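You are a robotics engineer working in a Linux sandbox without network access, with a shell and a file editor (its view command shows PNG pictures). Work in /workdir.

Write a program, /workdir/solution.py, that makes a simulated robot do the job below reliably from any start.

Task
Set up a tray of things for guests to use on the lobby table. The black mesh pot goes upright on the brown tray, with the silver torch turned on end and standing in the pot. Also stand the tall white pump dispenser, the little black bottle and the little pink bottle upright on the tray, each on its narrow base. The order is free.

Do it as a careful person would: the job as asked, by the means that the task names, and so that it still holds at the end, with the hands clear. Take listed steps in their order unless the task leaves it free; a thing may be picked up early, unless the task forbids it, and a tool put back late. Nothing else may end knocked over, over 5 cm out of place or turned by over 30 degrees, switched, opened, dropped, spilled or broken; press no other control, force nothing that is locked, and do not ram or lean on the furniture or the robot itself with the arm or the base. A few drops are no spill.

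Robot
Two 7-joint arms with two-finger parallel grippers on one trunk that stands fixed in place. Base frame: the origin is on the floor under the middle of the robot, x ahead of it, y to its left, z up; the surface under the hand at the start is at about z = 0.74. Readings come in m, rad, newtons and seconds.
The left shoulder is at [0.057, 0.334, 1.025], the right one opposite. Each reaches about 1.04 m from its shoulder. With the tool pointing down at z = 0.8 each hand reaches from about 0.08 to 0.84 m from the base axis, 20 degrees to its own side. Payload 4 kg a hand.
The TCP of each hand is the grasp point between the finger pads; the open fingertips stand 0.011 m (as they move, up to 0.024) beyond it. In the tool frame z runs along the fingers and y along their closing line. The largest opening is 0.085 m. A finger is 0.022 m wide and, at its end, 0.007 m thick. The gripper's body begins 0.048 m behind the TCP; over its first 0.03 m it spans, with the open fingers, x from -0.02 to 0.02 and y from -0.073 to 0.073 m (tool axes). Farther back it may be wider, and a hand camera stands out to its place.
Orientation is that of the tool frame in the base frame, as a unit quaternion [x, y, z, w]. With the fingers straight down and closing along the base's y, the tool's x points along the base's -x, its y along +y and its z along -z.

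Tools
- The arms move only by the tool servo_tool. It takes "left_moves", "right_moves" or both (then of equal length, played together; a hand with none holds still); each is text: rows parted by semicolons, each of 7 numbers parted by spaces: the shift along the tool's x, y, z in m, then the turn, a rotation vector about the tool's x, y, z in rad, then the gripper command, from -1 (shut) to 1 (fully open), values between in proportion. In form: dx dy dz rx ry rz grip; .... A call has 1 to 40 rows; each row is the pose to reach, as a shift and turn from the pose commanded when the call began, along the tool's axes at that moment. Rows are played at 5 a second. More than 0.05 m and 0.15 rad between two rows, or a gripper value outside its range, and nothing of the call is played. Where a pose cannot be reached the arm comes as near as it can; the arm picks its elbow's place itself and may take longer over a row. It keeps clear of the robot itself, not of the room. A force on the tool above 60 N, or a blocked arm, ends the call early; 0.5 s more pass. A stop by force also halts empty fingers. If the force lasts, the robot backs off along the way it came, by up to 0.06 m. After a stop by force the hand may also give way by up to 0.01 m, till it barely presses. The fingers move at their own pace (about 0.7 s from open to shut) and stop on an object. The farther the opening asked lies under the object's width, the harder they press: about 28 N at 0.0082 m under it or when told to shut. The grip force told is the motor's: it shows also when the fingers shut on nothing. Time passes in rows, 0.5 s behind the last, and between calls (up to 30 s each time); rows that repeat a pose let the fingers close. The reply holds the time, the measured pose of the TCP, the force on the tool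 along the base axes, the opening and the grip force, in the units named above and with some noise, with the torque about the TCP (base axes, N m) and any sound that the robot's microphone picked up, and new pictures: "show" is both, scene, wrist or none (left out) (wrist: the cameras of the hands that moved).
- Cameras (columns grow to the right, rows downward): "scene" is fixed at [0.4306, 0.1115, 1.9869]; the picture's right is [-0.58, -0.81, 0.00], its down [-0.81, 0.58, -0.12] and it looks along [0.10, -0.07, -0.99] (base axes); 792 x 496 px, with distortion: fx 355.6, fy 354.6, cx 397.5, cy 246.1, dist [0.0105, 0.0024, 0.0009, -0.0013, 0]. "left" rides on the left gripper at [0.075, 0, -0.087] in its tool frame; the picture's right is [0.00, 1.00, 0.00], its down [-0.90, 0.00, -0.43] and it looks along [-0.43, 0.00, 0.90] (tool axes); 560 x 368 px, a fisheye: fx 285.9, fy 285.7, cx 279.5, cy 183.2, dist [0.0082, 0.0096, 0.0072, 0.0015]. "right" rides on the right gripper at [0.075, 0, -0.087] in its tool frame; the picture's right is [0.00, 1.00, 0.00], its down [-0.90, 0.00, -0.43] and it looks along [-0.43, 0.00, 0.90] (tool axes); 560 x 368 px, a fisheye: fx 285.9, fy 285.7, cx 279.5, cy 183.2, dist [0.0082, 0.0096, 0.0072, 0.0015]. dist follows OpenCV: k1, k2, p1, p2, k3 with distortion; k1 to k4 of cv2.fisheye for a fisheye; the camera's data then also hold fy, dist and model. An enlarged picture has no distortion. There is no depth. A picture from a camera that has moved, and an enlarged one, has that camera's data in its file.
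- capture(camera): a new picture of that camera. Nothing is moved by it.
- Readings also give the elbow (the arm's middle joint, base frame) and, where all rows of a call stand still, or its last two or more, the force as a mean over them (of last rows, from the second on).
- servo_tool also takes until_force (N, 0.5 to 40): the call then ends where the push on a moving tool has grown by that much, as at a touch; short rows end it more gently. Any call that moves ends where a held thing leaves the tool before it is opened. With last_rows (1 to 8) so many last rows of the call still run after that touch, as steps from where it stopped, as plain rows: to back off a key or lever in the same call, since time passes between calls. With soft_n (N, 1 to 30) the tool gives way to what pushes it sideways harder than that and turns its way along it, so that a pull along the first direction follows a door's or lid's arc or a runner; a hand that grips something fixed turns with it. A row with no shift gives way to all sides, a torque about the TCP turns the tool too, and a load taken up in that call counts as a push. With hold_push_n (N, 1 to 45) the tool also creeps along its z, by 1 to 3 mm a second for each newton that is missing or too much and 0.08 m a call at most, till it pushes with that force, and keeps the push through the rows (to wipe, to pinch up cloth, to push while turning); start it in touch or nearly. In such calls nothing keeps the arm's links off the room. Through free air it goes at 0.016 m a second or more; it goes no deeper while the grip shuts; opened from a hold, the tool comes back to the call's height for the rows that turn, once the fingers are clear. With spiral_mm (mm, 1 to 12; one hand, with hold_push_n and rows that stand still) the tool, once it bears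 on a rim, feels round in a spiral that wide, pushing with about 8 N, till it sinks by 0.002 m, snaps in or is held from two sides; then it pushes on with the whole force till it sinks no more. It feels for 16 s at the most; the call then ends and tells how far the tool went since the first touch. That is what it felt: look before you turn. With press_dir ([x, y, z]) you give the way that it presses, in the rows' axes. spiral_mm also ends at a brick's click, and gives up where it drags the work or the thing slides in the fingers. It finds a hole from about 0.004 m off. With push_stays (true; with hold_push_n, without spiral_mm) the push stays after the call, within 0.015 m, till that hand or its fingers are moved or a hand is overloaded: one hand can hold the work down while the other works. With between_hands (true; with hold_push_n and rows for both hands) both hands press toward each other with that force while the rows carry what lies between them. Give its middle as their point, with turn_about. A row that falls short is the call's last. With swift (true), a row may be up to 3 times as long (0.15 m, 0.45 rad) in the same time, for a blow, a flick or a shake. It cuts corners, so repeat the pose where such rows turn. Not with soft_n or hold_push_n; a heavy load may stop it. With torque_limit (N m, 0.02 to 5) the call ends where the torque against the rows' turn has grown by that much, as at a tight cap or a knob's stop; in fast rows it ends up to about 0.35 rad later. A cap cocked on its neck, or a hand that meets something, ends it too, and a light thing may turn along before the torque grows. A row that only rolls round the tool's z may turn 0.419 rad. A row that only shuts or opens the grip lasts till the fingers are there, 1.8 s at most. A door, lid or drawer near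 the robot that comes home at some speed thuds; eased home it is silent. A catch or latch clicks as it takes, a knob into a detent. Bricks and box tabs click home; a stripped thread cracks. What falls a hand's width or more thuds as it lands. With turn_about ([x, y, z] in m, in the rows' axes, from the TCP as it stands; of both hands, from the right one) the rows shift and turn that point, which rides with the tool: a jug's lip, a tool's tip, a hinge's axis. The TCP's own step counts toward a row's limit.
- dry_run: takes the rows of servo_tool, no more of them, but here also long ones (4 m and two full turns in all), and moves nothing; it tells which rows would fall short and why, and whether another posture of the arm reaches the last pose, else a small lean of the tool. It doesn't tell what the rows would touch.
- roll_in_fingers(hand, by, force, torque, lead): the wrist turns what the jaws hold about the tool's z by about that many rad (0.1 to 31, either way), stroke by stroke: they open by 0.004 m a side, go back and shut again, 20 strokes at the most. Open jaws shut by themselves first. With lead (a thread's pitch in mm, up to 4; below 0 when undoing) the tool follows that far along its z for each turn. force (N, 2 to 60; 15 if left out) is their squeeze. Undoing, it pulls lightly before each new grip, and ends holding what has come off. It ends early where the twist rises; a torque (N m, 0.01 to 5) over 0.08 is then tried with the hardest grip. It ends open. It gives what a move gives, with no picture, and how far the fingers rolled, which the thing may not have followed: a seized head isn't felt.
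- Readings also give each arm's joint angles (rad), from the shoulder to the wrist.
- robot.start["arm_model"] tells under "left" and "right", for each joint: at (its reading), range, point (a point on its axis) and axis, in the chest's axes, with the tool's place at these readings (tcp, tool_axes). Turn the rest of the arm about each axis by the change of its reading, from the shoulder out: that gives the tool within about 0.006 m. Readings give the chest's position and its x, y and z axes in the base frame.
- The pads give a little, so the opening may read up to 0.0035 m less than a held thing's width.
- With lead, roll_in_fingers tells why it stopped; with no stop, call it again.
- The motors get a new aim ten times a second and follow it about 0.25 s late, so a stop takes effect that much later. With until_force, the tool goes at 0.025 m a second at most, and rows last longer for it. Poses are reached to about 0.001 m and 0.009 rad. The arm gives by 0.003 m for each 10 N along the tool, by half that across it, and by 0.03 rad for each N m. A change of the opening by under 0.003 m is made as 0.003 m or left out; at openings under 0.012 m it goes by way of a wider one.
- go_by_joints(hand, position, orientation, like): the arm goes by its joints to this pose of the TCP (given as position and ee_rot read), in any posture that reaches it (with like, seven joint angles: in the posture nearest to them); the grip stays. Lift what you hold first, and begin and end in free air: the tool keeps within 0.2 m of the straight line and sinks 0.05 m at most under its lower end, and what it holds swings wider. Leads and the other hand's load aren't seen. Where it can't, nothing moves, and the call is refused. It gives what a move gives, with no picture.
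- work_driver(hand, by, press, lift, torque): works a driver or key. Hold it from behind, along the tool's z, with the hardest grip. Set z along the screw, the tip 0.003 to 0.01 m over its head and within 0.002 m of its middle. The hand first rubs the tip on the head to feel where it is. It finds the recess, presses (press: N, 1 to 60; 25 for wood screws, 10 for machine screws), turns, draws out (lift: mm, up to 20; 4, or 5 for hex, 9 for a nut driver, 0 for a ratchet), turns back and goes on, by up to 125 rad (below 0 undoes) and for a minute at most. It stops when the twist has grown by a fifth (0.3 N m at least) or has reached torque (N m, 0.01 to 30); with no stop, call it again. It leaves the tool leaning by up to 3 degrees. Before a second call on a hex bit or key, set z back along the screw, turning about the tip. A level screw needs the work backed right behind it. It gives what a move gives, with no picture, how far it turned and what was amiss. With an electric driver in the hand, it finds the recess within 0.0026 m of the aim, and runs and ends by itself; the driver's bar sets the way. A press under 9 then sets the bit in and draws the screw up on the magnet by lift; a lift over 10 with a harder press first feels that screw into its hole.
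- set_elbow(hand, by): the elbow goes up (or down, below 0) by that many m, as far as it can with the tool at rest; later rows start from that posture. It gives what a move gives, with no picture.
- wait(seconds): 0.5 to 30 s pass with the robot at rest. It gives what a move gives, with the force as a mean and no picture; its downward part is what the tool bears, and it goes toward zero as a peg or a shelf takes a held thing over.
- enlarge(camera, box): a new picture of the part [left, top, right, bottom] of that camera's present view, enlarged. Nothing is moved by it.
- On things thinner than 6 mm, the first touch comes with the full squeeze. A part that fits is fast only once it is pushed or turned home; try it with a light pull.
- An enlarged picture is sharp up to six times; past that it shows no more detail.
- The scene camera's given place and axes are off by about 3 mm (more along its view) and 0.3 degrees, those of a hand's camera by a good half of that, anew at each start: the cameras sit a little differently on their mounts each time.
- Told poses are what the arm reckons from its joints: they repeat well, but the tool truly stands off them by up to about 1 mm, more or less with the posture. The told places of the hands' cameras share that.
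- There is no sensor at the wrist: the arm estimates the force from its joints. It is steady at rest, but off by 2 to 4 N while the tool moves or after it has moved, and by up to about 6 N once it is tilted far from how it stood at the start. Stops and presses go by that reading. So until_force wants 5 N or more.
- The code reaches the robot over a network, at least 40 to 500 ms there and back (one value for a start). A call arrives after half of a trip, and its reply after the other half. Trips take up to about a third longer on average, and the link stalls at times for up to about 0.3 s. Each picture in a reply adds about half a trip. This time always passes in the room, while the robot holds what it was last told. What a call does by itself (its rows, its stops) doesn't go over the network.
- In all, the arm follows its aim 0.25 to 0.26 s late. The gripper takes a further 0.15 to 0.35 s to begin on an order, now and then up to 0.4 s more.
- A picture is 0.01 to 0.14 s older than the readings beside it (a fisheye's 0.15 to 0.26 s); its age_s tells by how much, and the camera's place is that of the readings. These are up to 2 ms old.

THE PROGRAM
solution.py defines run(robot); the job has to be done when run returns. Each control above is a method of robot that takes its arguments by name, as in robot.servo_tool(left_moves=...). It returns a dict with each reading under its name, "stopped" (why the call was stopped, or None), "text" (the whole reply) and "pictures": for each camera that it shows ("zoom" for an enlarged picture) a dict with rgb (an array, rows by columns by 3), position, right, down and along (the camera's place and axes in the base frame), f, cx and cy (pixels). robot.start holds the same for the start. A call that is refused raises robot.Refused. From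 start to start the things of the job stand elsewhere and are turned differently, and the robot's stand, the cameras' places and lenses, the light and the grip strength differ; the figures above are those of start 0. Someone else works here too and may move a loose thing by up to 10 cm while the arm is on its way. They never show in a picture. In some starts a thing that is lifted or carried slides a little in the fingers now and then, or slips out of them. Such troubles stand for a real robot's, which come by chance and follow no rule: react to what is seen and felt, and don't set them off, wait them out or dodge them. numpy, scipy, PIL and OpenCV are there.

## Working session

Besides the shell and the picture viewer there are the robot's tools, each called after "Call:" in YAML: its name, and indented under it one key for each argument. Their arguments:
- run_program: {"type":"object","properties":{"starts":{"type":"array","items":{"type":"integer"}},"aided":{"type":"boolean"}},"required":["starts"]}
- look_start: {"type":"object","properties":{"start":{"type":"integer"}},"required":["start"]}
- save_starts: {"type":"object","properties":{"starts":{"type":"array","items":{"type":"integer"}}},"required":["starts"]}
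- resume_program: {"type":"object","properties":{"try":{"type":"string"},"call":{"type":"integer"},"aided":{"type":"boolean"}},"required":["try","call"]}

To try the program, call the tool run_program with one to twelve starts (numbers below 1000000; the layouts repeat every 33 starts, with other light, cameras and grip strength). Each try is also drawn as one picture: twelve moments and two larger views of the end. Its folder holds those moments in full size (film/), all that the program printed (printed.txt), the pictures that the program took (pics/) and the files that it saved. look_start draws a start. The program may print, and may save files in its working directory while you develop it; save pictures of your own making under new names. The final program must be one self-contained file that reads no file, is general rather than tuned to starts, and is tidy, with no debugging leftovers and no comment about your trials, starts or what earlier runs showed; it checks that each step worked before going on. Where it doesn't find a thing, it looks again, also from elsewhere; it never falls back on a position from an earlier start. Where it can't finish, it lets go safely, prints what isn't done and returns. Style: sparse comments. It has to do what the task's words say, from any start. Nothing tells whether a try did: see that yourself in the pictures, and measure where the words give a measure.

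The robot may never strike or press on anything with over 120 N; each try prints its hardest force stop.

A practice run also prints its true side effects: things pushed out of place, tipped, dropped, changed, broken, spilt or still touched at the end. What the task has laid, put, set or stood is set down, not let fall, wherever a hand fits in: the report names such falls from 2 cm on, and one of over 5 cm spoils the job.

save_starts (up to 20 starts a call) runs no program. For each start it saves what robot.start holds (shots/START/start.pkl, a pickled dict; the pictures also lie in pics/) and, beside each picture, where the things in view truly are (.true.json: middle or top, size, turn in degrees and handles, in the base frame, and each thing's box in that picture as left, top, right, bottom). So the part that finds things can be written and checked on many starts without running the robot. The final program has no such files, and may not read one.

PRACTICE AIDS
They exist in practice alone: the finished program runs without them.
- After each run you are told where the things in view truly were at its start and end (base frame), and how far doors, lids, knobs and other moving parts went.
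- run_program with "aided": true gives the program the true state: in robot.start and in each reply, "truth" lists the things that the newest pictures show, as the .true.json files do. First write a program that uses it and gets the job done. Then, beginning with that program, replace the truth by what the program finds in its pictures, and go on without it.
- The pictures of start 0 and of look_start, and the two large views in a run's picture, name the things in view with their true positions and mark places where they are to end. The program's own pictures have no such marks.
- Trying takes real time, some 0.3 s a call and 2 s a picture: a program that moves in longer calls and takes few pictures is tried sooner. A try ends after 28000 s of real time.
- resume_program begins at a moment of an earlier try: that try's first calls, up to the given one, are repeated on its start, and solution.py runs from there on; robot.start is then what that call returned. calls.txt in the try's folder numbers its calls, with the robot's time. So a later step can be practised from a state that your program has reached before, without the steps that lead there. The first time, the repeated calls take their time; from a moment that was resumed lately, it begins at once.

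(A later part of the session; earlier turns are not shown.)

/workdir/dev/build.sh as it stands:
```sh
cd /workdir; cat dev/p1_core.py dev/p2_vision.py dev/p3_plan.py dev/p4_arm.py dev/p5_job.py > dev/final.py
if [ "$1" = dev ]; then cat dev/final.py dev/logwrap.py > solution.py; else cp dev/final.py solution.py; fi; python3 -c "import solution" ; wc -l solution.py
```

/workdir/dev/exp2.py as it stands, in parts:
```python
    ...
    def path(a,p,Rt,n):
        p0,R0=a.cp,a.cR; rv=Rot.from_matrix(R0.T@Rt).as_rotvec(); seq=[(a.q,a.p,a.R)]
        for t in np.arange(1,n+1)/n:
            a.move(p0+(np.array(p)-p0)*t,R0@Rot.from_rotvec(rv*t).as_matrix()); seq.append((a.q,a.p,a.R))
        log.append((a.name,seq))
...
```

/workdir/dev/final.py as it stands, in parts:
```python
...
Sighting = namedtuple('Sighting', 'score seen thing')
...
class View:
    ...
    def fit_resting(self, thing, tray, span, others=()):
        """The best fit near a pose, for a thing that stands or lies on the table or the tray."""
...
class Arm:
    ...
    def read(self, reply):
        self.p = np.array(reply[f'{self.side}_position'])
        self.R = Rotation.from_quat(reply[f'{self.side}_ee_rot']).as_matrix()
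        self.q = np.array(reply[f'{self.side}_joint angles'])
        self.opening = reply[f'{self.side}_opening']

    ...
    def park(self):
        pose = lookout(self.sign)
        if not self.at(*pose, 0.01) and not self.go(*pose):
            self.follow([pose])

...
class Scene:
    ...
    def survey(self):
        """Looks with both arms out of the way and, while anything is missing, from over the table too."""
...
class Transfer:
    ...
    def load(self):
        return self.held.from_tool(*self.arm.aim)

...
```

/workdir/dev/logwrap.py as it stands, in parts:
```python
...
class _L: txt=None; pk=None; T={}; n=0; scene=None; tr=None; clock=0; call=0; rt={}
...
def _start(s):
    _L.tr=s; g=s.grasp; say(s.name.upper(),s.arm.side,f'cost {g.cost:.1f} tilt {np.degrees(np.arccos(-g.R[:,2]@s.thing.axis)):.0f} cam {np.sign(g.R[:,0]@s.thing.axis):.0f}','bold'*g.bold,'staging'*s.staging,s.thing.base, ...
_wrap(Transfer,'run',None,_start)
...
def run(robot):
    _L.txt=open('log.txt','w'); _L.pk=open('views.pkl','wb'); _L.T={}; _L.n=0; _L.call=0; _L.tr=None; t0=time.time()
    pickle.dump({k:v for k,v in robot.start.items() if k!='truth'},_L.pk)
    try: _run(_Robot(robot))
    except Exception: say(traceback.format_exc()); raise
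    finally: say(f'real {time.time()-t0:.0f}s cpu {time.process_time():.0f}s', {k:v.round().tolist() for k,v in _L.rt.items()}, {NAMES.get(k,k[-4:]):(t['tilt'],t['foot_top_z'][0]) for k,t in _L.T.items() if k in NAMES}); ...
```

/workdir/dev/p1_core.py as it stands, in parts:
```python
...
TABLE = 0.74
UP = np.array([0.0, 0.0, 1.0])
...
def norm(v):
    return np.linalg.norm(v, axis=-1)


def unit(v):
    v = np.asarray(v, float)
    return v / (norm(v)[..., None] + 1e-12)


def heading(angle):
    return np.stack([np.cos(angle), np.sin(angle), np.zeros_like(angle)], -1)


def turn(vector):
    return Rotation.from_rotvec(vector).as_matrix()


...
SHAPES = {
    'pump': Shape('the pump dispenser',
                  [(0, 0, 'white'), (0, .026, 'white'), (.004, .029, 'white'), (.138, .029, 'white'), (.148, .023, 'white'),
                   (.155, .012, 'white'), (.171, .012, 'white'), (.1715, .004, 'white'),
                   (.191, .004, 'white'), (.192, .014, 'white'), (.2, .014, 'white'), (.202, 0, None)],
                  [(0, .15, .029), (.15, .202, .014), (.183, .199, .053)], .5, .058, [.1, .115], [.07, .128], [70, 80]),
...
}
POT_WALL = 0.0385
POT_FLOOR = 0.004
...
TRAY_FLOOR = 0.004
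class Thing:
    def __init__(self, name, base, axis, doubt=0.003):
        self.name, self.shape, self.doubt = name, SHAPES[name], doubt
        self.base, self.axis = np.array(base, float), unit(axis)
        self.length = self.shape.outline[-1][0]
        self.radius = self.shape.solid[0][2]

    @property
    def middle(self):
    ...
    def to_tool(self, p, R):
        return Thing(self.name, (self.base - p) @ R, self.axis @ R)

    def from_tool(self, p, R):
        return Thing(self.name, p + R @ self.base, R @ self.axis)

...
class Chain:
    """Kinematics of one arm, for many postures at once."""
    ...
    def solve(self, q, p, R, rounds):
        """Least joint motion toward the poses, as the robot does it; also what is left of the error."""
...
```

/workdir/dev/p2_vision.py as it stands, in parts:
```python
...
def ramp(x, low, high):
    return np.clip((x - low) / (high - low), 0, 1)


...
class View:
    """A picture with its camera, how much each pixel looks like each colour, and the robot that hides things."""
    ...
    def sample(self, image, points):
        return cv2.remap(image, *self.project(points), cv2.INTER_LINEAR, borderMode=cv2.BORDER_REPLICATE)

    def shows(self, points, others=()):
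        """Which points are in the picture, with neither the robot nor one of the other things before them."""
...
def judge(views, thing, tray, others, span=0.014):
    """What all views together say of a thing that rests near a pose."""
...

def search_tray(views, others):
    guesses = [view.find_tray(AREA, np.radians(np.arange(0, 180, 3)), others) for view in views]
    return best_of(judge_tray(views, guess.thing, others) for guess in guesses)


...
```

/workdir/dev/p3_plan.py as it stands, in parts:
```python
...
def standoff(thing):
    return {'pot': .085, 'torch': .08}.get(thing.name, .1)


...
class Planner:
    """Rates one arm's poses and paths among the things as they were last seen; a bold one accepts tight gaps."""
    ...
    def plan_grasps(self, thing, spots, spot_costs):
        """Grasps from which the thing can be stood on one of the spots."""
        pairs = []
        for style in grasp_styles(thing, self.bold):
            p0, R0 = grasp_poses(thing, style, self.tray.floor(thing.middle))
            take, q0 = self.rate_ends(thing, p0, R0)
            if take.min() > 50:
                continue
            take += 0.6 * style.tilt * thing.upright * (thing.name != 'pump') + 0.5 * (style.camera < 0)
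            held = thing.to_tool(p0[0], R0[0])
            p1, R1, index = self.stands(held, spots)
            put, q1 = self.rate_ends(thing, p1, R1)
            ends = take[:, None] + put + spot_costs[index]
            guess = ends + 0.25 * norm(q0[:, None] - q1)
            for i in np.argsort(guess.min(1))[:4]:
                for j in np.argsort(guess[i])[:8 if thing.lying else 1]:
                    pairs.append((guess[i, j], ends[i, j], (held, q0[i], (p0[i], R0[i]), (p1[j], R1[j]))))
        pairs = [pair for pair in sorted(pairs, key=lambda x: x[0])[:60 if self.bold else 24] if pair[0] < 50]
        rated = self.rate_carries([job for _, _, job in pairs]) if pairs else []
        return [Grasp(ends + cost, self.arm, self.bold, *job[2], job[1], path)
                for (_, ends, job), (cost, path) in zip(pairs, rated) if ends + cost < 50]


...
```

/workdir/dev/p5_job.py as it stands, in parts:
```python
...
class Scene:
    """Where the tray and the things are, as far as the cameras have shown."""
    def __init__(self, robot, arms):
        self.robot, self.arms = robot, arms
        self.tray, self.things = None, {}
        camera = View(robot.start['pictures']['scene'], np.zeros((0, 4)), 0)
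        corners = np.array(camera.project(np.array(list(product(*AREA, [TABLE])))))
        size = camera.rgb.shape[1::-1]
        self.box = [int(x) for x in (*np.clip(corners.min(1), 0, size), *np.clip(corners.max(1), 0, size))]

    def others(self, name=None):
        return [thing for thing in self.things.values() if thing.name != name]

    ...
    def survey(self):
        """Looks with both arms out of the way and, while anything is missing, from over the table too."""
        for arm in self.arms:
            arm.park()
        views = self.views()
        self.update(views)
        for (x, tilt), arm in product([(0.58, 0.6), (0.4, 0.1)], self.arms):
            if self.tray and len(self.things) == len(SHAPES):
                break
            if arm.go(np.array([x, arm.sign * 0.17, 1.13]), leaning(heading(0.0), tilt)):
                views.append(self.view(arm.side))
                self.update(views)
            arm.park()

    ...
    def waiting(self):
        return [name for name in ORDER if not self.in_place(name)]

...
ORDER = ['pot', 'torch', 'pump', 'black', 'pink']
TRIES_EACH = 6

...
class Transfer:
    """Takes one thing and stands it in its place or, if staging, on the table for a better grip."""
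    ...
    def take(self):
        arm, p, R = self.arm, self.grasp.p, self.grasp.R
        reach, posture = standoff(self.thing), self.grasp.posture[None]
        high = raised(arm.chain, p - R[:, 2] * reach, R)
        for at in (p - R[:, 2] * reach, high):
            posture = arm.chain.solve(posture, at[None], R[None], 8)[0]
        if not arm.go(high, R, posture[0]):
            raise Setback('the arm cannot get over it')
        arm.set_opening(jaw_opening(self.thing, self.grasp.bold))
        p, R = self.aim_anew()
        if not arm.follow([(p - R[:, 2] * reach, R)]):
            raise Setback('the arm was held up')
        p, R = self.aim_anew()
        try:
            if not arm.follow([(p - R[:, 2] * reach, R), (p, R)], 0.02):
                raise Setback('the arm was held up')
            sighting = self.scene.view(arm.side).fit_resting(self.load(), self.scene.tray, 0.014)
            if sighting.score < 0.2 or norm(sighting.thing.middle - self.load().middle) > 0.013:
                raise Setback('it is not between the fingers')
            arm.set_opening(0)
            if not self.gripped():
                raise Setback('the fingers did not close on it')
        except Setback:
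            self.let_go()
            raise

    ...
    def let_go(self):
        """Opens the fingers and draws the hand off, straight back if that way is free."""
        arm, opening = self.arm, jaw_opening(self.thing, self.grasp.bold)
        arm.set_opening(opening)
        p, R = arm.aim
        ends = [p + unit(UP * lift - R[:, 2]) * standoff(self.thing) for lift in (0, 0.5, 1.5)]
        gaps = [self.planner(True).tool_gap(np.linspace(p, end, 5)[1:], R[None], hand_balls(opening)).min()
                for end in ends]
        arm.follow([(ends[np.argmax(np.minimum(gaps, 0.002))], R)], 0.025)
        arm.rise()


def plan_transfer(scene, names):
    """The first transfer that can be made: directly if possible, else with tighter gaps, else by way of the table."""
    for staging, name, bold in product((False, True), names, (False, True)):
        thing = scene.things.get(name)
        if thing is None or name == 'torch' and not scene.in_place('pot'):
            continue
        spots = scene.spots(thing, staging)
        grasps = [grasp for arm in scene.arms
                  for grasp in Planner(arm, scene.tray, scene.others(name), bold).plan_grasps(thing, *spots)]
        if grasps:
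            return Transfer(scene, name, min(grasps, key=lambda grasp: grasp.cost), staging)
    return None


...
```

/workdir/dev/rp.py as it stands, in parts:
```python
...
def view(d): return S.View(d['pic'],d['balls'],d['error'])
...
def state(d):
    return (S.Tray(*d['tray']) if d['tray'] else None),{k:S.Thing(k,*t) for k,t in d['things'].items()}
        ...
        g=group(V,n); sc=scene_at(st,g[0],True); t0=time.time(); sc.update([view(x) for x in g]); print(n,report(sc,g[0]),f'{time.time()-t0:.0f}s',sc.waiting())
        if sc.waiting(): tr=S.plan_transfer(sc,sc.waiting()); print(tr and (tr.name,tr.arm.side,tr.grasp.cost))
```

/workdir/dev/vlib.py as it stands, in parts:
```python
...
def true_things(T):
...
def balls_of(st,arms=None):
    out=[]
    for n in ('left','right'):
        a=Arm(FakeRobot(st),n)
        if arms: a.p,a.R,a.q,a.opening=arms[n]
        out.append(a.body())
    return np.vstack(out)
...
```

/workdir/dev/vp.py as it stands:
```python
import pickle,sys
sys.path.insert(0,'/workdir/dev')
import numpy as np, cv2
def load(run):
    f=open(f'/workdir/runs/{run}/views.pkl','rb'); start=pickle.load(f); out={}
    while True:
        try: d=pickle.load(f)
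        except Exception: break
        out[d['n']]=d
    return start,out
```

```bash
cd /workdir; cat runs/013_start105/log.txt | cut -c1-170 | grep -v 'True 0.[89]' | awk '/look#/ && !/\?/ {next} {print}'
```

```text
[6 10s]   look#3 tray 0.77 e3 |pump? 0.64 e7 |black? 0.79 e2 |pink? 0.77 e3 |torch? 0.81 e3L |pot? 0.70 e4 |bell? 0.72 e2
[6 10s] POT left cost 0.8 tilt 15 cam 1   [0.662 0.157 0.74 ] [0. 0. 1.]
[18 47s]    shut op 0.0065 rel [ -7. -38.  42.] tilt 1 foot 0.74
[20 49s]   stop: stopped in row 4 (left hand): the held thing left the tool; the commanded pose is now the measured one
[20 49s] SETBACK it slipped out of the grip
[20 49s]    PUT BACK op 0.0
[27 60s]   look#14 tray 0.77 e3 |pump 0.63 e7 |black 0.79 e2 |pink 0.77 e3 |torch 0.80 e4L |pot? 0.70 e4 |bell 0.74 e1
[27 60s] POT left cost 0.8 tilt 15 cam 1   [0.677 0.157 0.74 ] [0. 0. 1.]
[39 82s]    shut op 0.0059 rel [-8. 36. 40.] tilt 1 foot 0.74
[56 98s]    touch True dz -0 op 0.0059
[63 110s] TORCH left cost 3.9 tilt 80 cam 1   [0.279 0.156 0.763] [ 0.006 -0.999 -0.05 ]
[75 132s]    shut op 0.03 rel [-33.  -0.  14.] tilt 0 foot 0.74
[80 137s]    leg#44 True 0.65@0 op 0.03 rel [-33.   0.  14.] tilt 26 foot 0.844
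[82 139s]    leg#45 True 0.69@0 op 0.03 rel [-33.   1.  14.] tilt 46 foot 0.882
[84 141s]    leg#46 True 0.77@0 op 0.03 rel [-33.   1.  13.] tilt 72 foot 0.865
[86 143s]    leg#47 True 0.77@0 op 0.03 rel [-34.   1.  14.] tilt 93 foot 0.868
[90 154s]    touch True dz -4 op 0.0297
[97 163s] PUMP right cost 0.6 tilt 70 cam 1   [ 0.631 -0.122  0.74 ] [0. 0. 1.]
[109 180s]    shut op 0.0575 rel [-29.  -0.   9.] tilt 0 foot 0.74
[112 182s]    leg#62 False 0.10@3 op 0.0572 rel [-61.  -1.  20.] tilt 1 foot 0.75
[112 182s] SETBACK it slid in the fingers
[112 182s]    PUT BACK op 0.0572
[114 186s]    touch True dz 35 op 0.0572
[121 195s]   look#65 tray 0.74 e4 |pump? 0.64 e7 |black 0.80 e2 |pink 0.77 e3 |torch 0.83 e3 |pot 0.68(0.8) e3 |bell 0.73 e1
[121 195s] PUMP right cost 0.6 tilt 70 cam 1   [ 0.631 -0.121  0.74 ] [0. 0. 1.]
[133 213s]    shut op 0.0572 rel [-28.  -0.   9.] tilt 0 foot 0.74
[135 216s]   stop: stopped in row 4 (right hand): the held thing left the tool; the commanded pose is now the measured one
[135 216s] SETBACK it slipped out of the grip
[135 216s]    PUT BACK op 0.0251
[137 218s]    touch True dz 52 op 0.0251
[144 228s]   look#76 tray 0.75 e4 |pump? 0.41 MISSING |black 0.58 e2 |pink 0.77 e3 |torch 0.81 e3 |pot 0.69(0.8) e3 |bell 0.73 e2
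[146 240s]   look#77 tray 0.75 e3 |pump? 0.40 MISSING |black 0.59 e3 |pink 0.77 e3 |torch 0.84 e1 |pot 0.66(0.9) e3 |bell 0.72 e4
[148 262s]   sound: ['heard: thud, thud']
[149 262s]   look#78 tray 0.74 e3 |pump? 0.40 MISSING |black 0.63 e2 |pink 0.77 e3 |torch 0.85 e2 |pot 0.66(0.9) e3 |bell 0.71 e3
[152 284s]   look#79 tray 0.76 e3 |pump? 0.40 MISSING |black 0.67 e1 |pink 0.79 e2 |torch 0.87 e2 |pot 0.66(0.9) e3 |bell 0.71 e3
[155 307s]   look#80 tray 0.76 e2 |pump? 0.33 MISSING |black 0.67 e1 |pink 0.80 e1 |torch 0.87 e2 |pot 0.66(0.9) e2 |bell 0.71 e3
[156 323s] BLACK right cost 0.9 tilt 20 cam 1   [ 0.426 -0.218  0.74 ] [0. 0. 1.]
[161 338s]   look#83 tray 0.68 e1 |pump? 0.29 MISSING |black 0.79 e1 |pink 0.70 e1 |torch 0.82 e2 |pot 0.66(0.8) e2 |bell 0.69 e3
[165 344s]   look#86 tray 0.71 e1 |pump? 0.35 MISSING |black 0.84 e1 |pink 0.70 e1 |torch 0.81 e2 |pot 0.66(0.8) e2 |bell 0.68 e3
[168 353s]    shut op 0.0313 rel [-4.  1.  8.] tilt 0 foot 0.74
[170 356s]   stop: stopped in row 4 (right hand): the held thing left the tool; the commanded pose is now the measured one
[170 356s] SETBACK it slipped out of the grip
[170 356s]    PUT BACK op 0.0216
[172 358s]    touch True dz 46 op 0.0213
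[179 376s]   look#91 tray 0.76 e3 |pump? 0.37(0.7) MISSING |black? 0.79 e3 |pink 0.78 e1 |torch 0.81 e2 |pot 0.68(0.8) e2 |bell 0.73 e3
[180 376s] REFUSED go_by_joints it found no way there; nothing moved
[182 389s]   look#92 tray 0.75 e3 |pump? 0.35 MISSING |black 0.78 e3 |pink 0.78 e1 |torch 0.83 e2 |pot 0.68(0.8) e2 |bell 0.72 e1
[185 411s]   look#93 tray 0.76 e2 |pump? 0.35 MISSING |black 0.79 e2 |pink 0.79 e2 |torch 0.85 e2 |pot 0.67(0.8) e2 |bell 0.72 e1
[188 434s]   look#94 tray 0.77 e2 |pump? 0.30 MISSING |black 0.77 e2 |pink 0.80 e1 |torch 0.86 e3 |pot 0.67(0.8) e1 |bell 0.72 e1
[189 448s] BLACK right cost 0.9 tilt 20 cam 1   [ 0.426 -0.217  0.74 ] [0. 0. 1.]
[194 463s]   look#97 tray 0.70 e1 |pump? 0.27 MISSING |black 0.78 e2 |pink 0.71 e1 |torch 0.82 e3 |pot 0.65(0.8) e1 |bell 0.70 e3
[198 469s]   look#100 tray 0.72 e1 |pump? 0.35 MISSING |black 0.85 e1 |pink 0.71 e1 |torch 0.81 e3 |pot 0.66(0.8) e1 |bell 0.68 e3
[201 478s]    shut op 0.0313 rel [-4.  0.  8.] tilt 0 foot 0.74
[219 490s]   look#112 tray 0.73 e1 |pump? 0.45 MISSING |pink 0.71 e1 |torch 0.81 e3 |pot 0.67(0.8) e4 |bell 0.68 e3
[220 498s]    touch True dz 4 op 0.0313
[227 516s]   look#115 tray 0.73 e4 |pump? 0.35(0.7) MISSING |black 0.78 e1 |pink 0.79 e1 |torch 0.82 e3 |pot 0.68(0.8) e4 |bell 0.74 e1
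[229 529s]   look#116 tray 0.73 e3 |pump? 0.35(0.7) MISSING |black 0.78 e1 |pink 0.79 e1 |torch 0.85 e3 |pot 0.65(0.9) e3 |bell 0.73 e3
[232 551s]   look#117 tray 0.73 e3 |pump? 0.34 MISSING |black 0.78 e1 |pink 0.79 e1 |torch 0.86 e2 |pot 0.65(0.9) e2 |bell 0.71 e2
[235 574s]   look#118 tray 0.75 e2 |pump? 0.34 MISSING |black 0.75 e3 |pink 0.80 e2 |torch 0.87 e2 |pot 0.66(0.9) e3 |bell 0.71 e2
[238 597s]   look#119 tray 0.76 e2 |pump? 0.30 MISSING |black 0.76 e3 |pink 0.80 e2 |torch 0.88 e2 |pot 0.66(0.9) e2 |bell 0.71 e2
[239 613s] PINK left cost 2.0 tilt 20 cam 1   [ 0.215 -0.242  0.74 ] [0. 0. 1.]
[244 624s]   look#122 tray 0.72 e5 |pump? 0.36 MISSING |black 0.80 e3 |pink 0.78 e4 |torch 0.78 e2 |pot 0.69(0.8) e2 |bell 0.72 e2
[248 631s]   look#125 tray 0.72 e6 |pump? 0.36 MISSING |black 0.80 e3 |pink 0.78 e3 |torch 0.79 e2 |pot 0.67(0.8) e2 |bell 0.74 e2
[251 641s]    shut op 0.0313 rel [-1. -1. 10.] tilt 0 foot 0.74
[256 645s]    leg#129 True 0.76@0 op 0.0313 rel [-2. -1. 14.] tilt 0 foot 0.782
[267 652s]   look#136 tray 0.59 e4 |pump? 0.36 MISSING |black 0.00(0.0) e3 |torch 0.78 e2 |pot 0.70(0.6) e2 |bell 0.74 e2
[268 660s]    touch True dz 4 op 0.0313
[275 675s]   look#139 tray 0.69 e5 |pump? 0.35 MISSING |black 0.77 e3 |pink 0.76 e3 |torch 0.81 e2 |pot 0.69(0.8) e2 |bell 0.73 e2
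[277 687s]   look#140 tray 0.69 e3 |pump? 0.34 MISSING |black 0.76 e3 |pink 0.76 e3 |torch 0.84 e2 |pot 0.67(0.9) e2 |bell 0.74 e3
[280 709s]   look#141 tray 0.68 e4 |pump? 0.34 MISSING |black 0.76 e3 |pink 0.77 e3 |torch 0.86 e2 |pot 0.67(0.9) e2 |bell 0.71 e3
[283 732s]   look#142 tray 0.72 e3 |pump? 0.34 MISSING |black 0.74 e3 |pink 0.77 e2 |torch 0.87 e2 |pot 0.66(0.9) e2 |bell 0.71 e3
[286 755s]   look#143 tray 0.73 e2 |pump? 0.32 MISSING |black 0.75 e2 |pink 0.77 e2 |torch 0.87 e2 |pot 0.66(0.9) e2 |bell 0.71 e3
[287 771s] real 2935s cpu 160s {'servo_tool': [95.0, 780.0], 'go_by_joints': [48.0, 1556.0], 'enlarges': [29.0, 77.0], 'capturel': [61.0, 179.0], 'capturer': [53.0, 156.0
```

View /workdir/runs/013_start105/film.png

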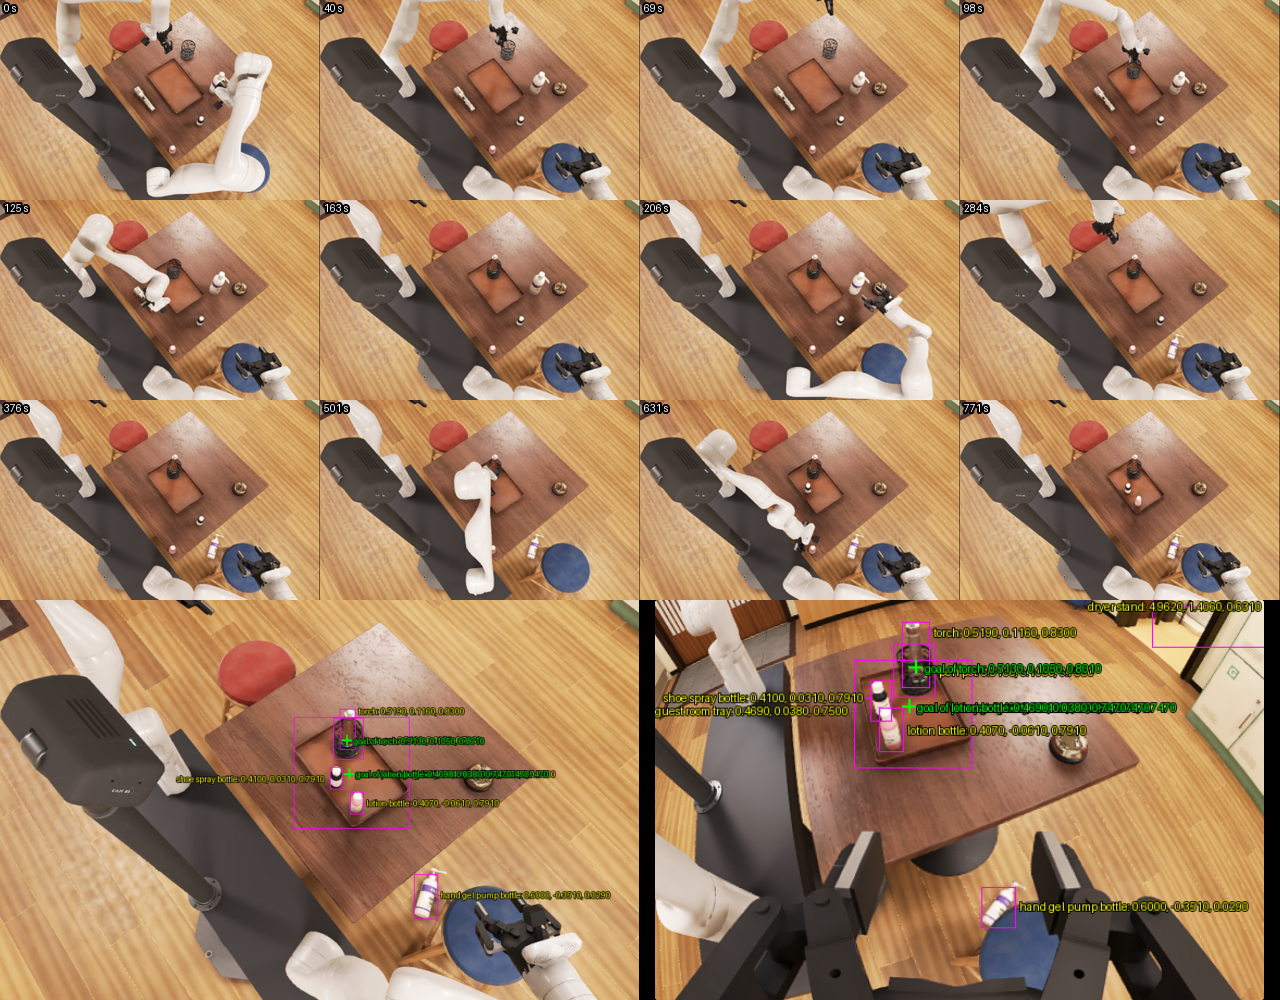

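```bash
cd /workdir; grep -n -A12 'TORCH' runs/013_start104/log.txt | cut -c1-150 | head -32; python3 - <<'E'
import sys; sys.path.insert(0,'dev')
from rp import *
st,V=load('013_start105')
for n in (61,62,63,72,73,74,76,77,78):
    d=V[n]; t=d['truth']['hand gel pump bottle']; print(n,d['call'],d['cam'],t['centre'],t['tilt'],t['foot_top_z'])
ims=[cv2.resize(V[n]['pic']['rgb'],(500,330)) for n in (61,62,73,74,75,76)]
st,V=load('013_start100')
ims+=[cv2.resize(V[n]['pic']['rgb'],(500,330)) for n in (39,40,9)]
cv2.imwrite('v/a.png',np.vstack([np.hstack(ims[i:i+3]) for i in (0,3,6)])[...,::-1])
E
```

```text
23:[62 117s] TORCH left cost 4.5 tilt 80 cam -1   [0.436 0.268 0.763] [-0.153 -0.987 -0.05 ]
24-[67 134s]   look#38 tray 0.82 e2 |pump 0.75 e1 |black 0.79 e1 |pink 0.73 e2 |torch 0.81 e2L |pot 0.69 e4 |bell 0.72 e3
25-[71 137s]   look#41 tray 0.79 e2 |pump 0.73 e1 |black 0.78 e2 |pink 0.70 e2 |torch 0.76(0.9) e1L |pot 0.70 e7 |bell 0.71 e2
26-[74 143s]    shut op 0.0296 rel [35. -1. 15.] tilt 0 foot 0.74
27-[76 145s]   stop: stopped in row 5 (left hand): the held thing left the tool; the commanded pose is now the measured one
28-[76 145s] SETBACK it slipped out of the grip
29-[76 145s]    PUT BACK op 0.0
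30-[83 164s]   look#46 tray 0.81 e4 |pump 0.75 e2 |black 0.80 e2 |pink 0.72 e1 |torch? 0.78 e3L |pot 0.64 e2 |bell 0.72 e1
31:[83 164s] TORCH left cost 4.5 tilt 80 cam -1   [0.437 0.253 0.763] [-0.167 -0.985 -0.05 ]
32-[88 182s]   look#49 tray 0.82 e2 |pump 0.74 e0 |black 0.78 e1 |pink 0.69 e2 |torch 0.81 e1L |pot 0.68 e3 |bell 0.72 e3
33-[92 185s]   look#52 tray 0.79 e2 |pump 0.73 e0 |black 0.78 e2 |pink 0.70 e2 |torch 0.75(0.9) e1L |pot 0.69 e6 |bell 0.71 e3
34-[95 191s]    shut op 0.0296 rel [35. -1. 15.] tilt 0 foot 0.74
35-[98 193s]    leg#55 True 0.94@0 op 0.0296 rel [35. -0. 15.] tilt 0 foot 0.811
36-[100 195s]    leg#56 True 0.53@0 op 0.0296 rel [35. -1. 14.] tilt 26 foot 0.842
37-[102 197s]    leg#57 True 0.53@0 op 0.0296 rel [35. -1. 15.] tilt 47 foot 0.879
38-[104 199s]    leg#58 True 0.41@0 op 0.0296 rel [35.  0. 14.] tilt 72 foot 0.863
39-[106 201s]    leg#59 True 0.47@2 op 0.0296 rel [36. -0. 15.] tilt 94 foot 0.864
40-[109 201s]   look#62 tray 0.77 e5 |pump 0.72 e0 |black 0.76 e2 |pink 0.68 e2 |pot 0.65(0.9) e6 |bell 0.70 e2
41-[110 210s]    touch True dz -0 op 0.0296
42-[117 227s]   look#65 tray 0.81 e3 |pump 0.75 e3 |black 0.81 e2 |pink 0.71 e1 |torch 0.81 e1 |pot 0.69 e3 |bell 0.71 e1
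43-[117 227s] PUMP left cost 1.9 tilt 70 cam 1   [0.839 0.281 0.74 ] [0. 0. 1.]
61 110 right [0.627, -0.124, 0.825] 0 [0.74, 0.911]
62 112 right [0.626, -0.124, 0.836] 1 [0.75, 0.922]
63 119 scene [0.625, -0.125, 0.825] 0 [0.74, 0.911]
72 132 right [0.625, -0.125, 0.825] 0 [0.74, 0.911]
73 134 right [0.625, -0.124, 0.825] 0 [0.74, 0.911]
74 142 scene [0.374, -0.514, 1.047] 31 [0.957, 1.136]
76 144 right [0.376, -0.497, 1.047] 23 [0.956, 1.137]
77 146 left [0.369, -0.513, 1.046] 31 [0.958, 1.135]
78 149 right [0.6, -0.351, 0.029] 90 [-0.011, 0.069]
```

View /workdir/v/a.png

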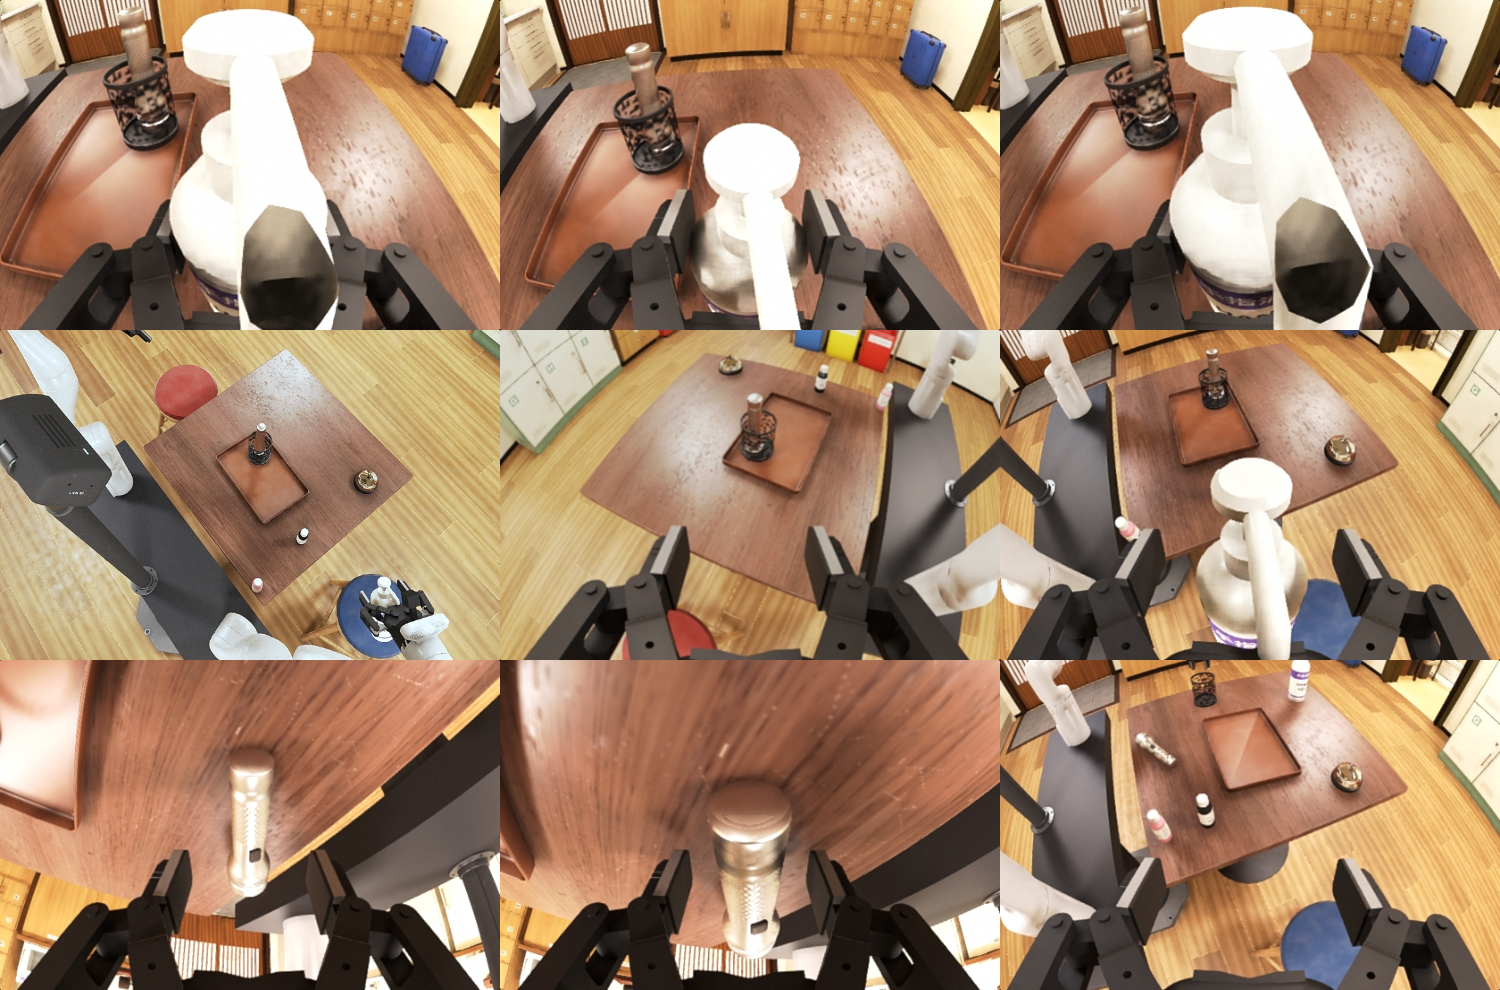

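```bash
cd /workdir; cat > dev/ev7.py <<'E'
import sys; sys.path.insert(0,'dev')
from rp import *
import glob,os
for run in sorted(os.path.basename(p) for p in glob.glob('runs/01[1-9]_*')):
    st,V=load(run); out=[]
    calls=[l.split()[-1] for l in open(f'runs/{run}/calls.txt')]
    for n,d in V.items():
        if d['cam']=='scene' or n<4 or not d['load'] or V[n-1]['call']!=d['call']-2 or V[n-1]['cam']!='right' or V[n-3]['cam']!='scene': continue
        name=d['load'][0]
        if name not in d['things'] or d['arms'][d['cam']][3]<0.03: continue
        tray,T=state(d); th=S.Thing(*d['load']); v=view(d)
        a=v.fit_resting(th,tray,.014); b=v.fit_resting(th,tray,.004)
        out.append(f"{name} {a.score:.2f}/{b.score:.2f} {np.linalg.norm(a.thing.middle-th.middle)*1000:.0f}")
    print(run,' | '.join(out))
E
python3 dev/ev7.py; grep -h -B3 -A3 "no longer" runs/013_start104/log.txt | grep POT
```

```text
011_start200 pot 0.74/0.74 2 | torch 0.59/0.58 2 | pump 0.47/0.47 1 | pump 0.07/0.08 266 | black 0.54/0.59 1 | pink 0.68/0.68 2
011_start201 pot 0.72/0.73 1 | torch 0.64/0.64 5 | pump 0.43/0.43 2 | black 0.76/0.76 1 | pink 0.68/0.69 2
013_start100 pot 0.71/0.71 1 | torch 0.67/0.60 24 | torch 0.66/0.58 24 | torch 0.65/0.59 24 | pump 0.39/0.40 3 | black 0.70/0.71 0 | pink 0.64/0.64 1 | torch 0.65/0.60 24 | torch 0.66/0.59 24 | torch 0.65/0.60 24
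013_start103 pot 0.72/0.71 1 | torch 0.56/0.56 1 | pump 0.47/0.47 1 | black 0.81/0.81 1 | pink 0.78/0.78 1
013_start104 pot 0.73/0.74 2 | torch 0.61/0.62 3 | torch 0.60/0.61 3 | pump 0.52/0.52 1 | black 0.71/0.71 1 | pink 0.68/0.68 1
013_start105 pot 0.74/0.75 2 | pot 0.75/0.76 2 | torch 0.66/0.65 1 | pump 0.37/0.36 2 | pump 0.43/0.43 2 | black 0.79/0.80 1 | black 0.80/0.80 1 | black 0.06/0.06 356 | pink 0.76/0.76 0 | pink 0.09/0.10 330
[6 10s] POT left cost 0.8 tilt 15 cam 1   [0.481 0.335 0.74 ] [0. 0. 1.]
[20 55s] POT left cost 1.2 tilt 15 cam 1   [0.39  0.356 0.74 ] [0. 0. 1.]
```

```bash
cd /workdir; sed -n 1,25p dev/ev3.py
```

```text
exec(open('/workdir/dev/vlib.py').read())
for r in sys.argv[1:]:
    e,st=pickle.load(open(f'{r}/survey.pkl','rb')); tray,T=true_things(e['truth']); t0=time.time()
    B=balls_of(st,e['arms']); Vs=[View(p,B,er) for p,er in zip(e['pics'],(.004,.002,.002))]
    s=search_tray(Vs,()); tr=s.thing
    o=f"{r[-2:]} tray {s.score:.2f} {norm(tr.centre-tray.centre)*1000:2.0f} {(np.degrees(tr.yaw-tray.yaw)+90)%180-90:2.0f}"
    found=[]
    for n in ('pump','black','pink','torch','pot','bell'):
        ss=sorted(search(Vs,n,AREA,tr,found,n=='torch'),key=lambda s:-s.score)+[NOTHING]*2
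        b=ss[0]; nxt=[s for s in ss[1:] if s.thing is None or norm(s.thing.middle-b.thing.middle)>.02 or s.thing.axis@b.thing.axis<.8][0]
        if b.thing: found.append(b.thing)
        o+=f" |{n} {b.score:.2f}/{nxt.score:.2f} "+(f"{norm(b.thing.middle-T[n].middle)*1000:2.0f}" if n in T and b.thing else f'{b.thing.base[:2].round(2)}' if b.thing else '')
        if n=='torch': o+=f' {np.degrees(np.arccos(min(1,b.thing.axis@T[n].axis))):.0f}d'
    print(o,f'{time.time()-t0:.0f}s',flush=True)
```

```bash
cd /workdir; python3 - <<'E'
p='dev/p2_vision.py'; s=open(p).read()
s=s.replace("""def search_tray(views, others):""","""def find_spout(views, pump):
    \"\"\"The level direction in which the standing pump's spout points: a thin white line from its head.\"\"\"
    sides = heading(np.radians(np.arange(0, 360, 10)))
    line = pump.base + UP * SPOUT_HEIGHT + sides[:, None] * np.linspace(0.022, 0.047, 6)[:, None]
    scores = np.zeros(len(sides))
    for view in views:
        fit = view.fit(pump, np.eye(3)[:2] * 0.008)
        points = line + fit.thing.base - pump.base
        aside = unit(np.cross(points - view.eye, sides[:, None])) * 0.011
        on, left, right = (view.sample(view.rgb[..., 2].copy(), points + aside * k) for k in (0, 1, -1))
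        shown = view.shows(points.reshape(-1, 3)).reshape(on.shape)
        scores += (ramp(on - np.maximum(left, right), -20, 60) * shown).mean(1)
    return sides[scores.argmax()]


def search_tray(views, others):""")
open(p,'w').write(s)
p='dev/p1_core.py'; s=open(p).read()
s=s.replace("POT_WALL = 0.0385","SPOUT_HEIGHT = 0.192\nPOT_WALL = 0.0385")
open(p,'w').write(s)
E
cat > dev/ev8.py <<'E'
exec(open('/workdir/dev/vlib.py').read())
o=[]
for r in sorted(glob.glob('runs/009_*')+glob.glob('runs/010_*')):
    e,st=pickle.load(open(f'{r}/survey.pkl','rb')); tray,T=true_things(e['truth'])
    B=balls_of(st,e['arms']); Vs=[View(p,B,er) for p,er in zip(e['pics'],(.004,.002,.002))]
    th=judge(Vs,T['pump'],tray,[]).thing
    d=find_spout(Vs,th); y=e['truth']['hand gel pump bottle']['yaw']
    o.append(int((np.degrees(np.arctan2(d[1],d[0]))-(y-90)+180)%360-180))
print(o)
E
python3 dev/ev8.py
```

```text
[2, 0, -2, 1, -6, -1, -4, 1, 2, 1, 1, 4, 4, -2, 1, 1, -5, -1, -5, 0, 2, -2, -2, 6]
```

```bash
cd /workdir; python3 - <<'E'
def sub(p,old,new):
    s=open(p).read(); assert s.count(old)==1,(p,old,s.count(old)); open(p,'w').write(s.replace(old,new))
sub('dev/p1_core.py',"""        self.radius = self.shape.solid[0][2]
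""","""        self.radius = self.shape.solid[0][2]
        self.spout = np.zeros(3)
""")
sub('dev/p3_plan.py',"""            held = thing.to_tool(p0[0], R0[0])
""","""            take += 4 * ramp(-R0[:, :, 2] @ thing.spout, 0, 0.8)  # a spout that points at the hand can hook onto it
            held = thing.to_tool(p0[0], R0[0])
""")
J='dev/p5_job.py'
sub(J,"""        self.tray, self.things = None, {}
""","""        self.tray, self.things, self.sought = None, {}, set()
""")
sub(J,"""            if self.tray and len(self.things) == len(SHAPES):
                break
""","""            if self.tray and self.sought.union(self.things) == set(SHAPES):
                break
""")
sub(J,"""            arm.park()

    def in_place""","""            arm.park()
        self.sought = set(SHAPES).difference(self.things)
        if 'pump' in self.things and self.things['pump'].upright:
            self.things['pump'].spout = find_spout(views, self.things['pump'])

    def in_place""")
sub(J,"""            sighting = self.scene.view(arm.side).fit_resting(self.load(), self.scene.tray, 0.014)
            if sighting.score < 0.2 or norm(sighting.thing.middle - self.load().middle) > 0.013:
""","""            view = self.scene.view(arm.side)
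            here, nearby = (view.fit_resting(self.load(), self.scene.tray, span).score for span in (0.004, 0.014))
            if here < max(0.2, nearby - 0.18):
""")
sub(J,"""        ends = [p + unit(UP * lift - R[:, 2]) * standoff(self.thing) for lift in (0, 0.5, 1.5)]
""","""        back = -R[:, 2] * standoff(self.thing)
        back[2] = max(0, back[2] - max(0, self.load().lowest - TABLE - TRAY_FLOOR))
        ends = [p + unit(unit(back) + UP * lift) * norm(back) for lift in (0, 0.5, 1.5)]
""")
sub(J,'''        """Opens the fingers and draws the hand off, straight back if that way is free."""''','''        """Opens the fingers and draws the hand off: straight back, or flatter where the thing has slid down."""''')
sub(J,"TRIES_EACH = 6","TRIES_EACH = 10")
s=open(J).read()
s=s[:s.index("def plan_transfer")]+'''def plan_transfer(scene, names, failed):
    """The first transfer that can be made: directly if possible, else with tighter gaps, else by way of the table."""
    def cost(grasp):
        return grasp.cost + 0.5 * sum(norm(grasp.p - g.p) < 0.015 and norm(grasp.R - g.R).max() < 0.3 for g in failed)

    for staging, name, bold in product((False, True), names, (False, True)):
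        thing = scene.things.get(name)
        if thing is None or name == 'torch' and not scene.in_place('pot'):
            continue
        spots = scene.spots(thing, staging)
        grasps = [grasp for arm in scene.arms
                  for grasp in Planner(arm, scene.tray, scene.others(name), bold).plan_grasps(thing, *spots)]
        if grasps:
            return Transfer(scene, name, min(grasps, key=cost), staging)
    return None


def run(robot):
    scene = Scene(robot, [Arm(robot, side) for side in ('left', 'right')])
    tries, failed = dict.fromkeys(ORDER, 0), []
    scene.survey()
    while scene.tray and scene.waiting():
        names = sorted((name for name in scene.waiting() if tries[name] < TRIES_EACH), key=lambda n: tries[n] // 6)
        transfer = plan_transfer(scene, names, failed)
        if transfer is None:
            break
        tries[transfer.name] += 1
        try:
            transfer.run()
        except (Setback, robot.Refused) as trouble:
            print(f'Setback with {SHAPES[transfer.name].title}: {trouble}.')
            failed.append(transfer.grasp)
        scene.survey()
    undone = [SHAPES[name].title for name in (scene.waiting() if scene.tray else ORDER)]
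    print(f'Not in place: {", ".join(undone)}.' if undone else 'The tray is set.')
'''
open(J,'w').write(s)
sub('dev/rp.py',"S.plan_transfer(sc,sc.waiting())","S.plan_transfer(sc,sc.waiting(),[])")
sub('dev/logwrap.py',"s.thing.base,s.thing.axis)","s.thing.base,s.thing.axis if s.name!='pump' else f'spout {s.thing.spout@g.R[:,2]:.1f}')")
sub('dev/logwrap.py',"{k:v.round().tolist() for k,v in _L.rt.items()},","")
E
sh dev/build.sh dev; cat > dev/fake.py <<'E'
"""smoke test: kinematic fake robot that serves logged pictures (vision is stubbed by the logged state)"""
import sys; sys.path.insert(0,'/workdir/dev')
from rp import *
from scipy.spatial.transform import Rotation
run=sys.argv[1]; st,V=load(run)
class Robot:
    class Refused(Exception): pass
    def __init__(s):
        s.start=st; s.r={k:v for k,v in st.items() if k not in('pictures','arm_model')}; s.ch={k:S.Chain(st,k) for k in('left','right')}; s.w=0
    def set(s,h,p,R,q):
        s.r[h+'_position']=p; s.r[h+'_ee_rot']=Rotation.from_matrix(R).as_quat(); s.r[h+'_joint angles']=s.ch[h].solve(np.array(q)[None],p[None],R[None],6)[0][0]
    def go_by_joints(s,hand,position,orientation,like): s.set(hand,np.array(position),Rotation.from_quat(orientation).as_matrix(),like); return dict(s.r,stopped=None)
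    def servo_tool(s,left_moves=None,right_moves=None,until_force=None):
        h='left' if left_moves else 'right'; rows=np.array([r.split() for r in (left_moves or right_moves).split(';')],float); assert len(rows)<=40
        d=np.diff(np.vstack([np.zeros(7),rows]),axis=0); assert S.norm(d[:,:3]).max()<=.05 and S.norm(d[:,3:6]).max()<=.15
        p0,R0=np.array(s.r[h+'_position']),Rotation.from_quat(s.r[h+'_ee_rot']).as_matrix(); stop=None
        for r in rows:
            s.set(h,p0+R0@r[:3],R0@S.turn(r[3:6]),s.r[h+'_joint angles'])
            if until_force and cur[0].held.from_tool(s.r[h+'_position'],R0).lowest<.7445: stop='force'; break
        s.r[h+'_opening']=max((r[6]+1)/2*.085,cur[0].held.shape.width); return dict(s.r,stopped=stop)
    def enlarge(s,camera,box): return {'pictures':{'zoom':V[1]['pic']}}
    def capture(s,camera): return {'pictures':{camera:V[2 if camera=='left' else 3]['pic']}}
cur=[None]; u0=S.Scene.update; r0=S.Transfer.run; fr=S.View.fit_resting
def upd(s,views,held=None):
    if s.tray is None: u0(s,views,held); S.View.fit_resting=lambda s,t,*a:S.Sighting(1,1,t)
def trun(s): cur[0]=s; print(s.name,s.arm.side,round(s.grasp.cost,1),round(s.thing.spout@s.grasp.R[:,2],1)); r0(s)
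S.Scene.update=upd; S.Transfer.run=trun; S.View.same_as=lambda *a:True; S.View.region=lambda *a:None
S.run(Robot())
E
python3 dev/fake.py 013_start105
```

```text
1382 solution.py
Traceback (most recent call last):
  File "/workdir/dev/fake.py", line 28, in <module>
    S.run(Robot())
    ~~~~~^^^^^^^^^
  File "/workdir/dev/final.py", line 1279, in run
    scene.survey()
    ~~~~~~~~~~~~^^
  File "/workdir/dev/final.py", line 1059, in survey
    arm.park()
    ~~~~~~~~^^
  File "/workdir/dev/final.py", line 980, in park
    if not self.at(*pose, 0.01) and not self.go(*pose):
                                        ~~~~~~~^^^^^^^
  File "/workdir/dev/final.py", line 960, in go
    self.rise()
    ~~~~~~~~~^^
  File "/workdir/dev/final.py", line 976, in rise
    self.follow([((p + high) / 2 * UP + p * (1 - UP), R), (high, R)])
    ~~~~~~~~~~~^^^^^^^^^^^^^^^^^^^^^^^^^^^^^^^^^^^^^^^^^^^^^^^^^^^^^^
  File "/workdir/dev/final.py", line 940, in follow
    return self.play(poses + poses[-1:], **options)
           ~~~~~~~~~^^^^^^^^^^^^^^^^^^^^^^^^^^^^^^^
  File "/workdir/dev/final.py", line 922, in play
    reply = self.robot.servo_tool(**{f'{self.side}_moves': rows}, **options)
  File "/workdir/dev/fake.py", line 20, in servo_tool
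    s.r[h+'_opening']=max((r[6]+1)/2*.085,cur[0].held.shape.width); return dict(s.r,stopped=stop)
                                          ^^^^^^^^^^^
AttributeError: 'NoneType' object has no attribute 'held'
```

```bash
cd /workdir; sed -i 's/cur\[0\].held.shape.width)/cur[0].held.shape.width if cur[0] else 0)/' dev/fake.py; python3 dev/fake.py 013_start105
```

```text
pot left 0.8 0.0
torch left 3.9 0.0
pump right 0.6 0.8
black left 1.7 0.0
pink left 2.0 0.0
The tray is set.
```

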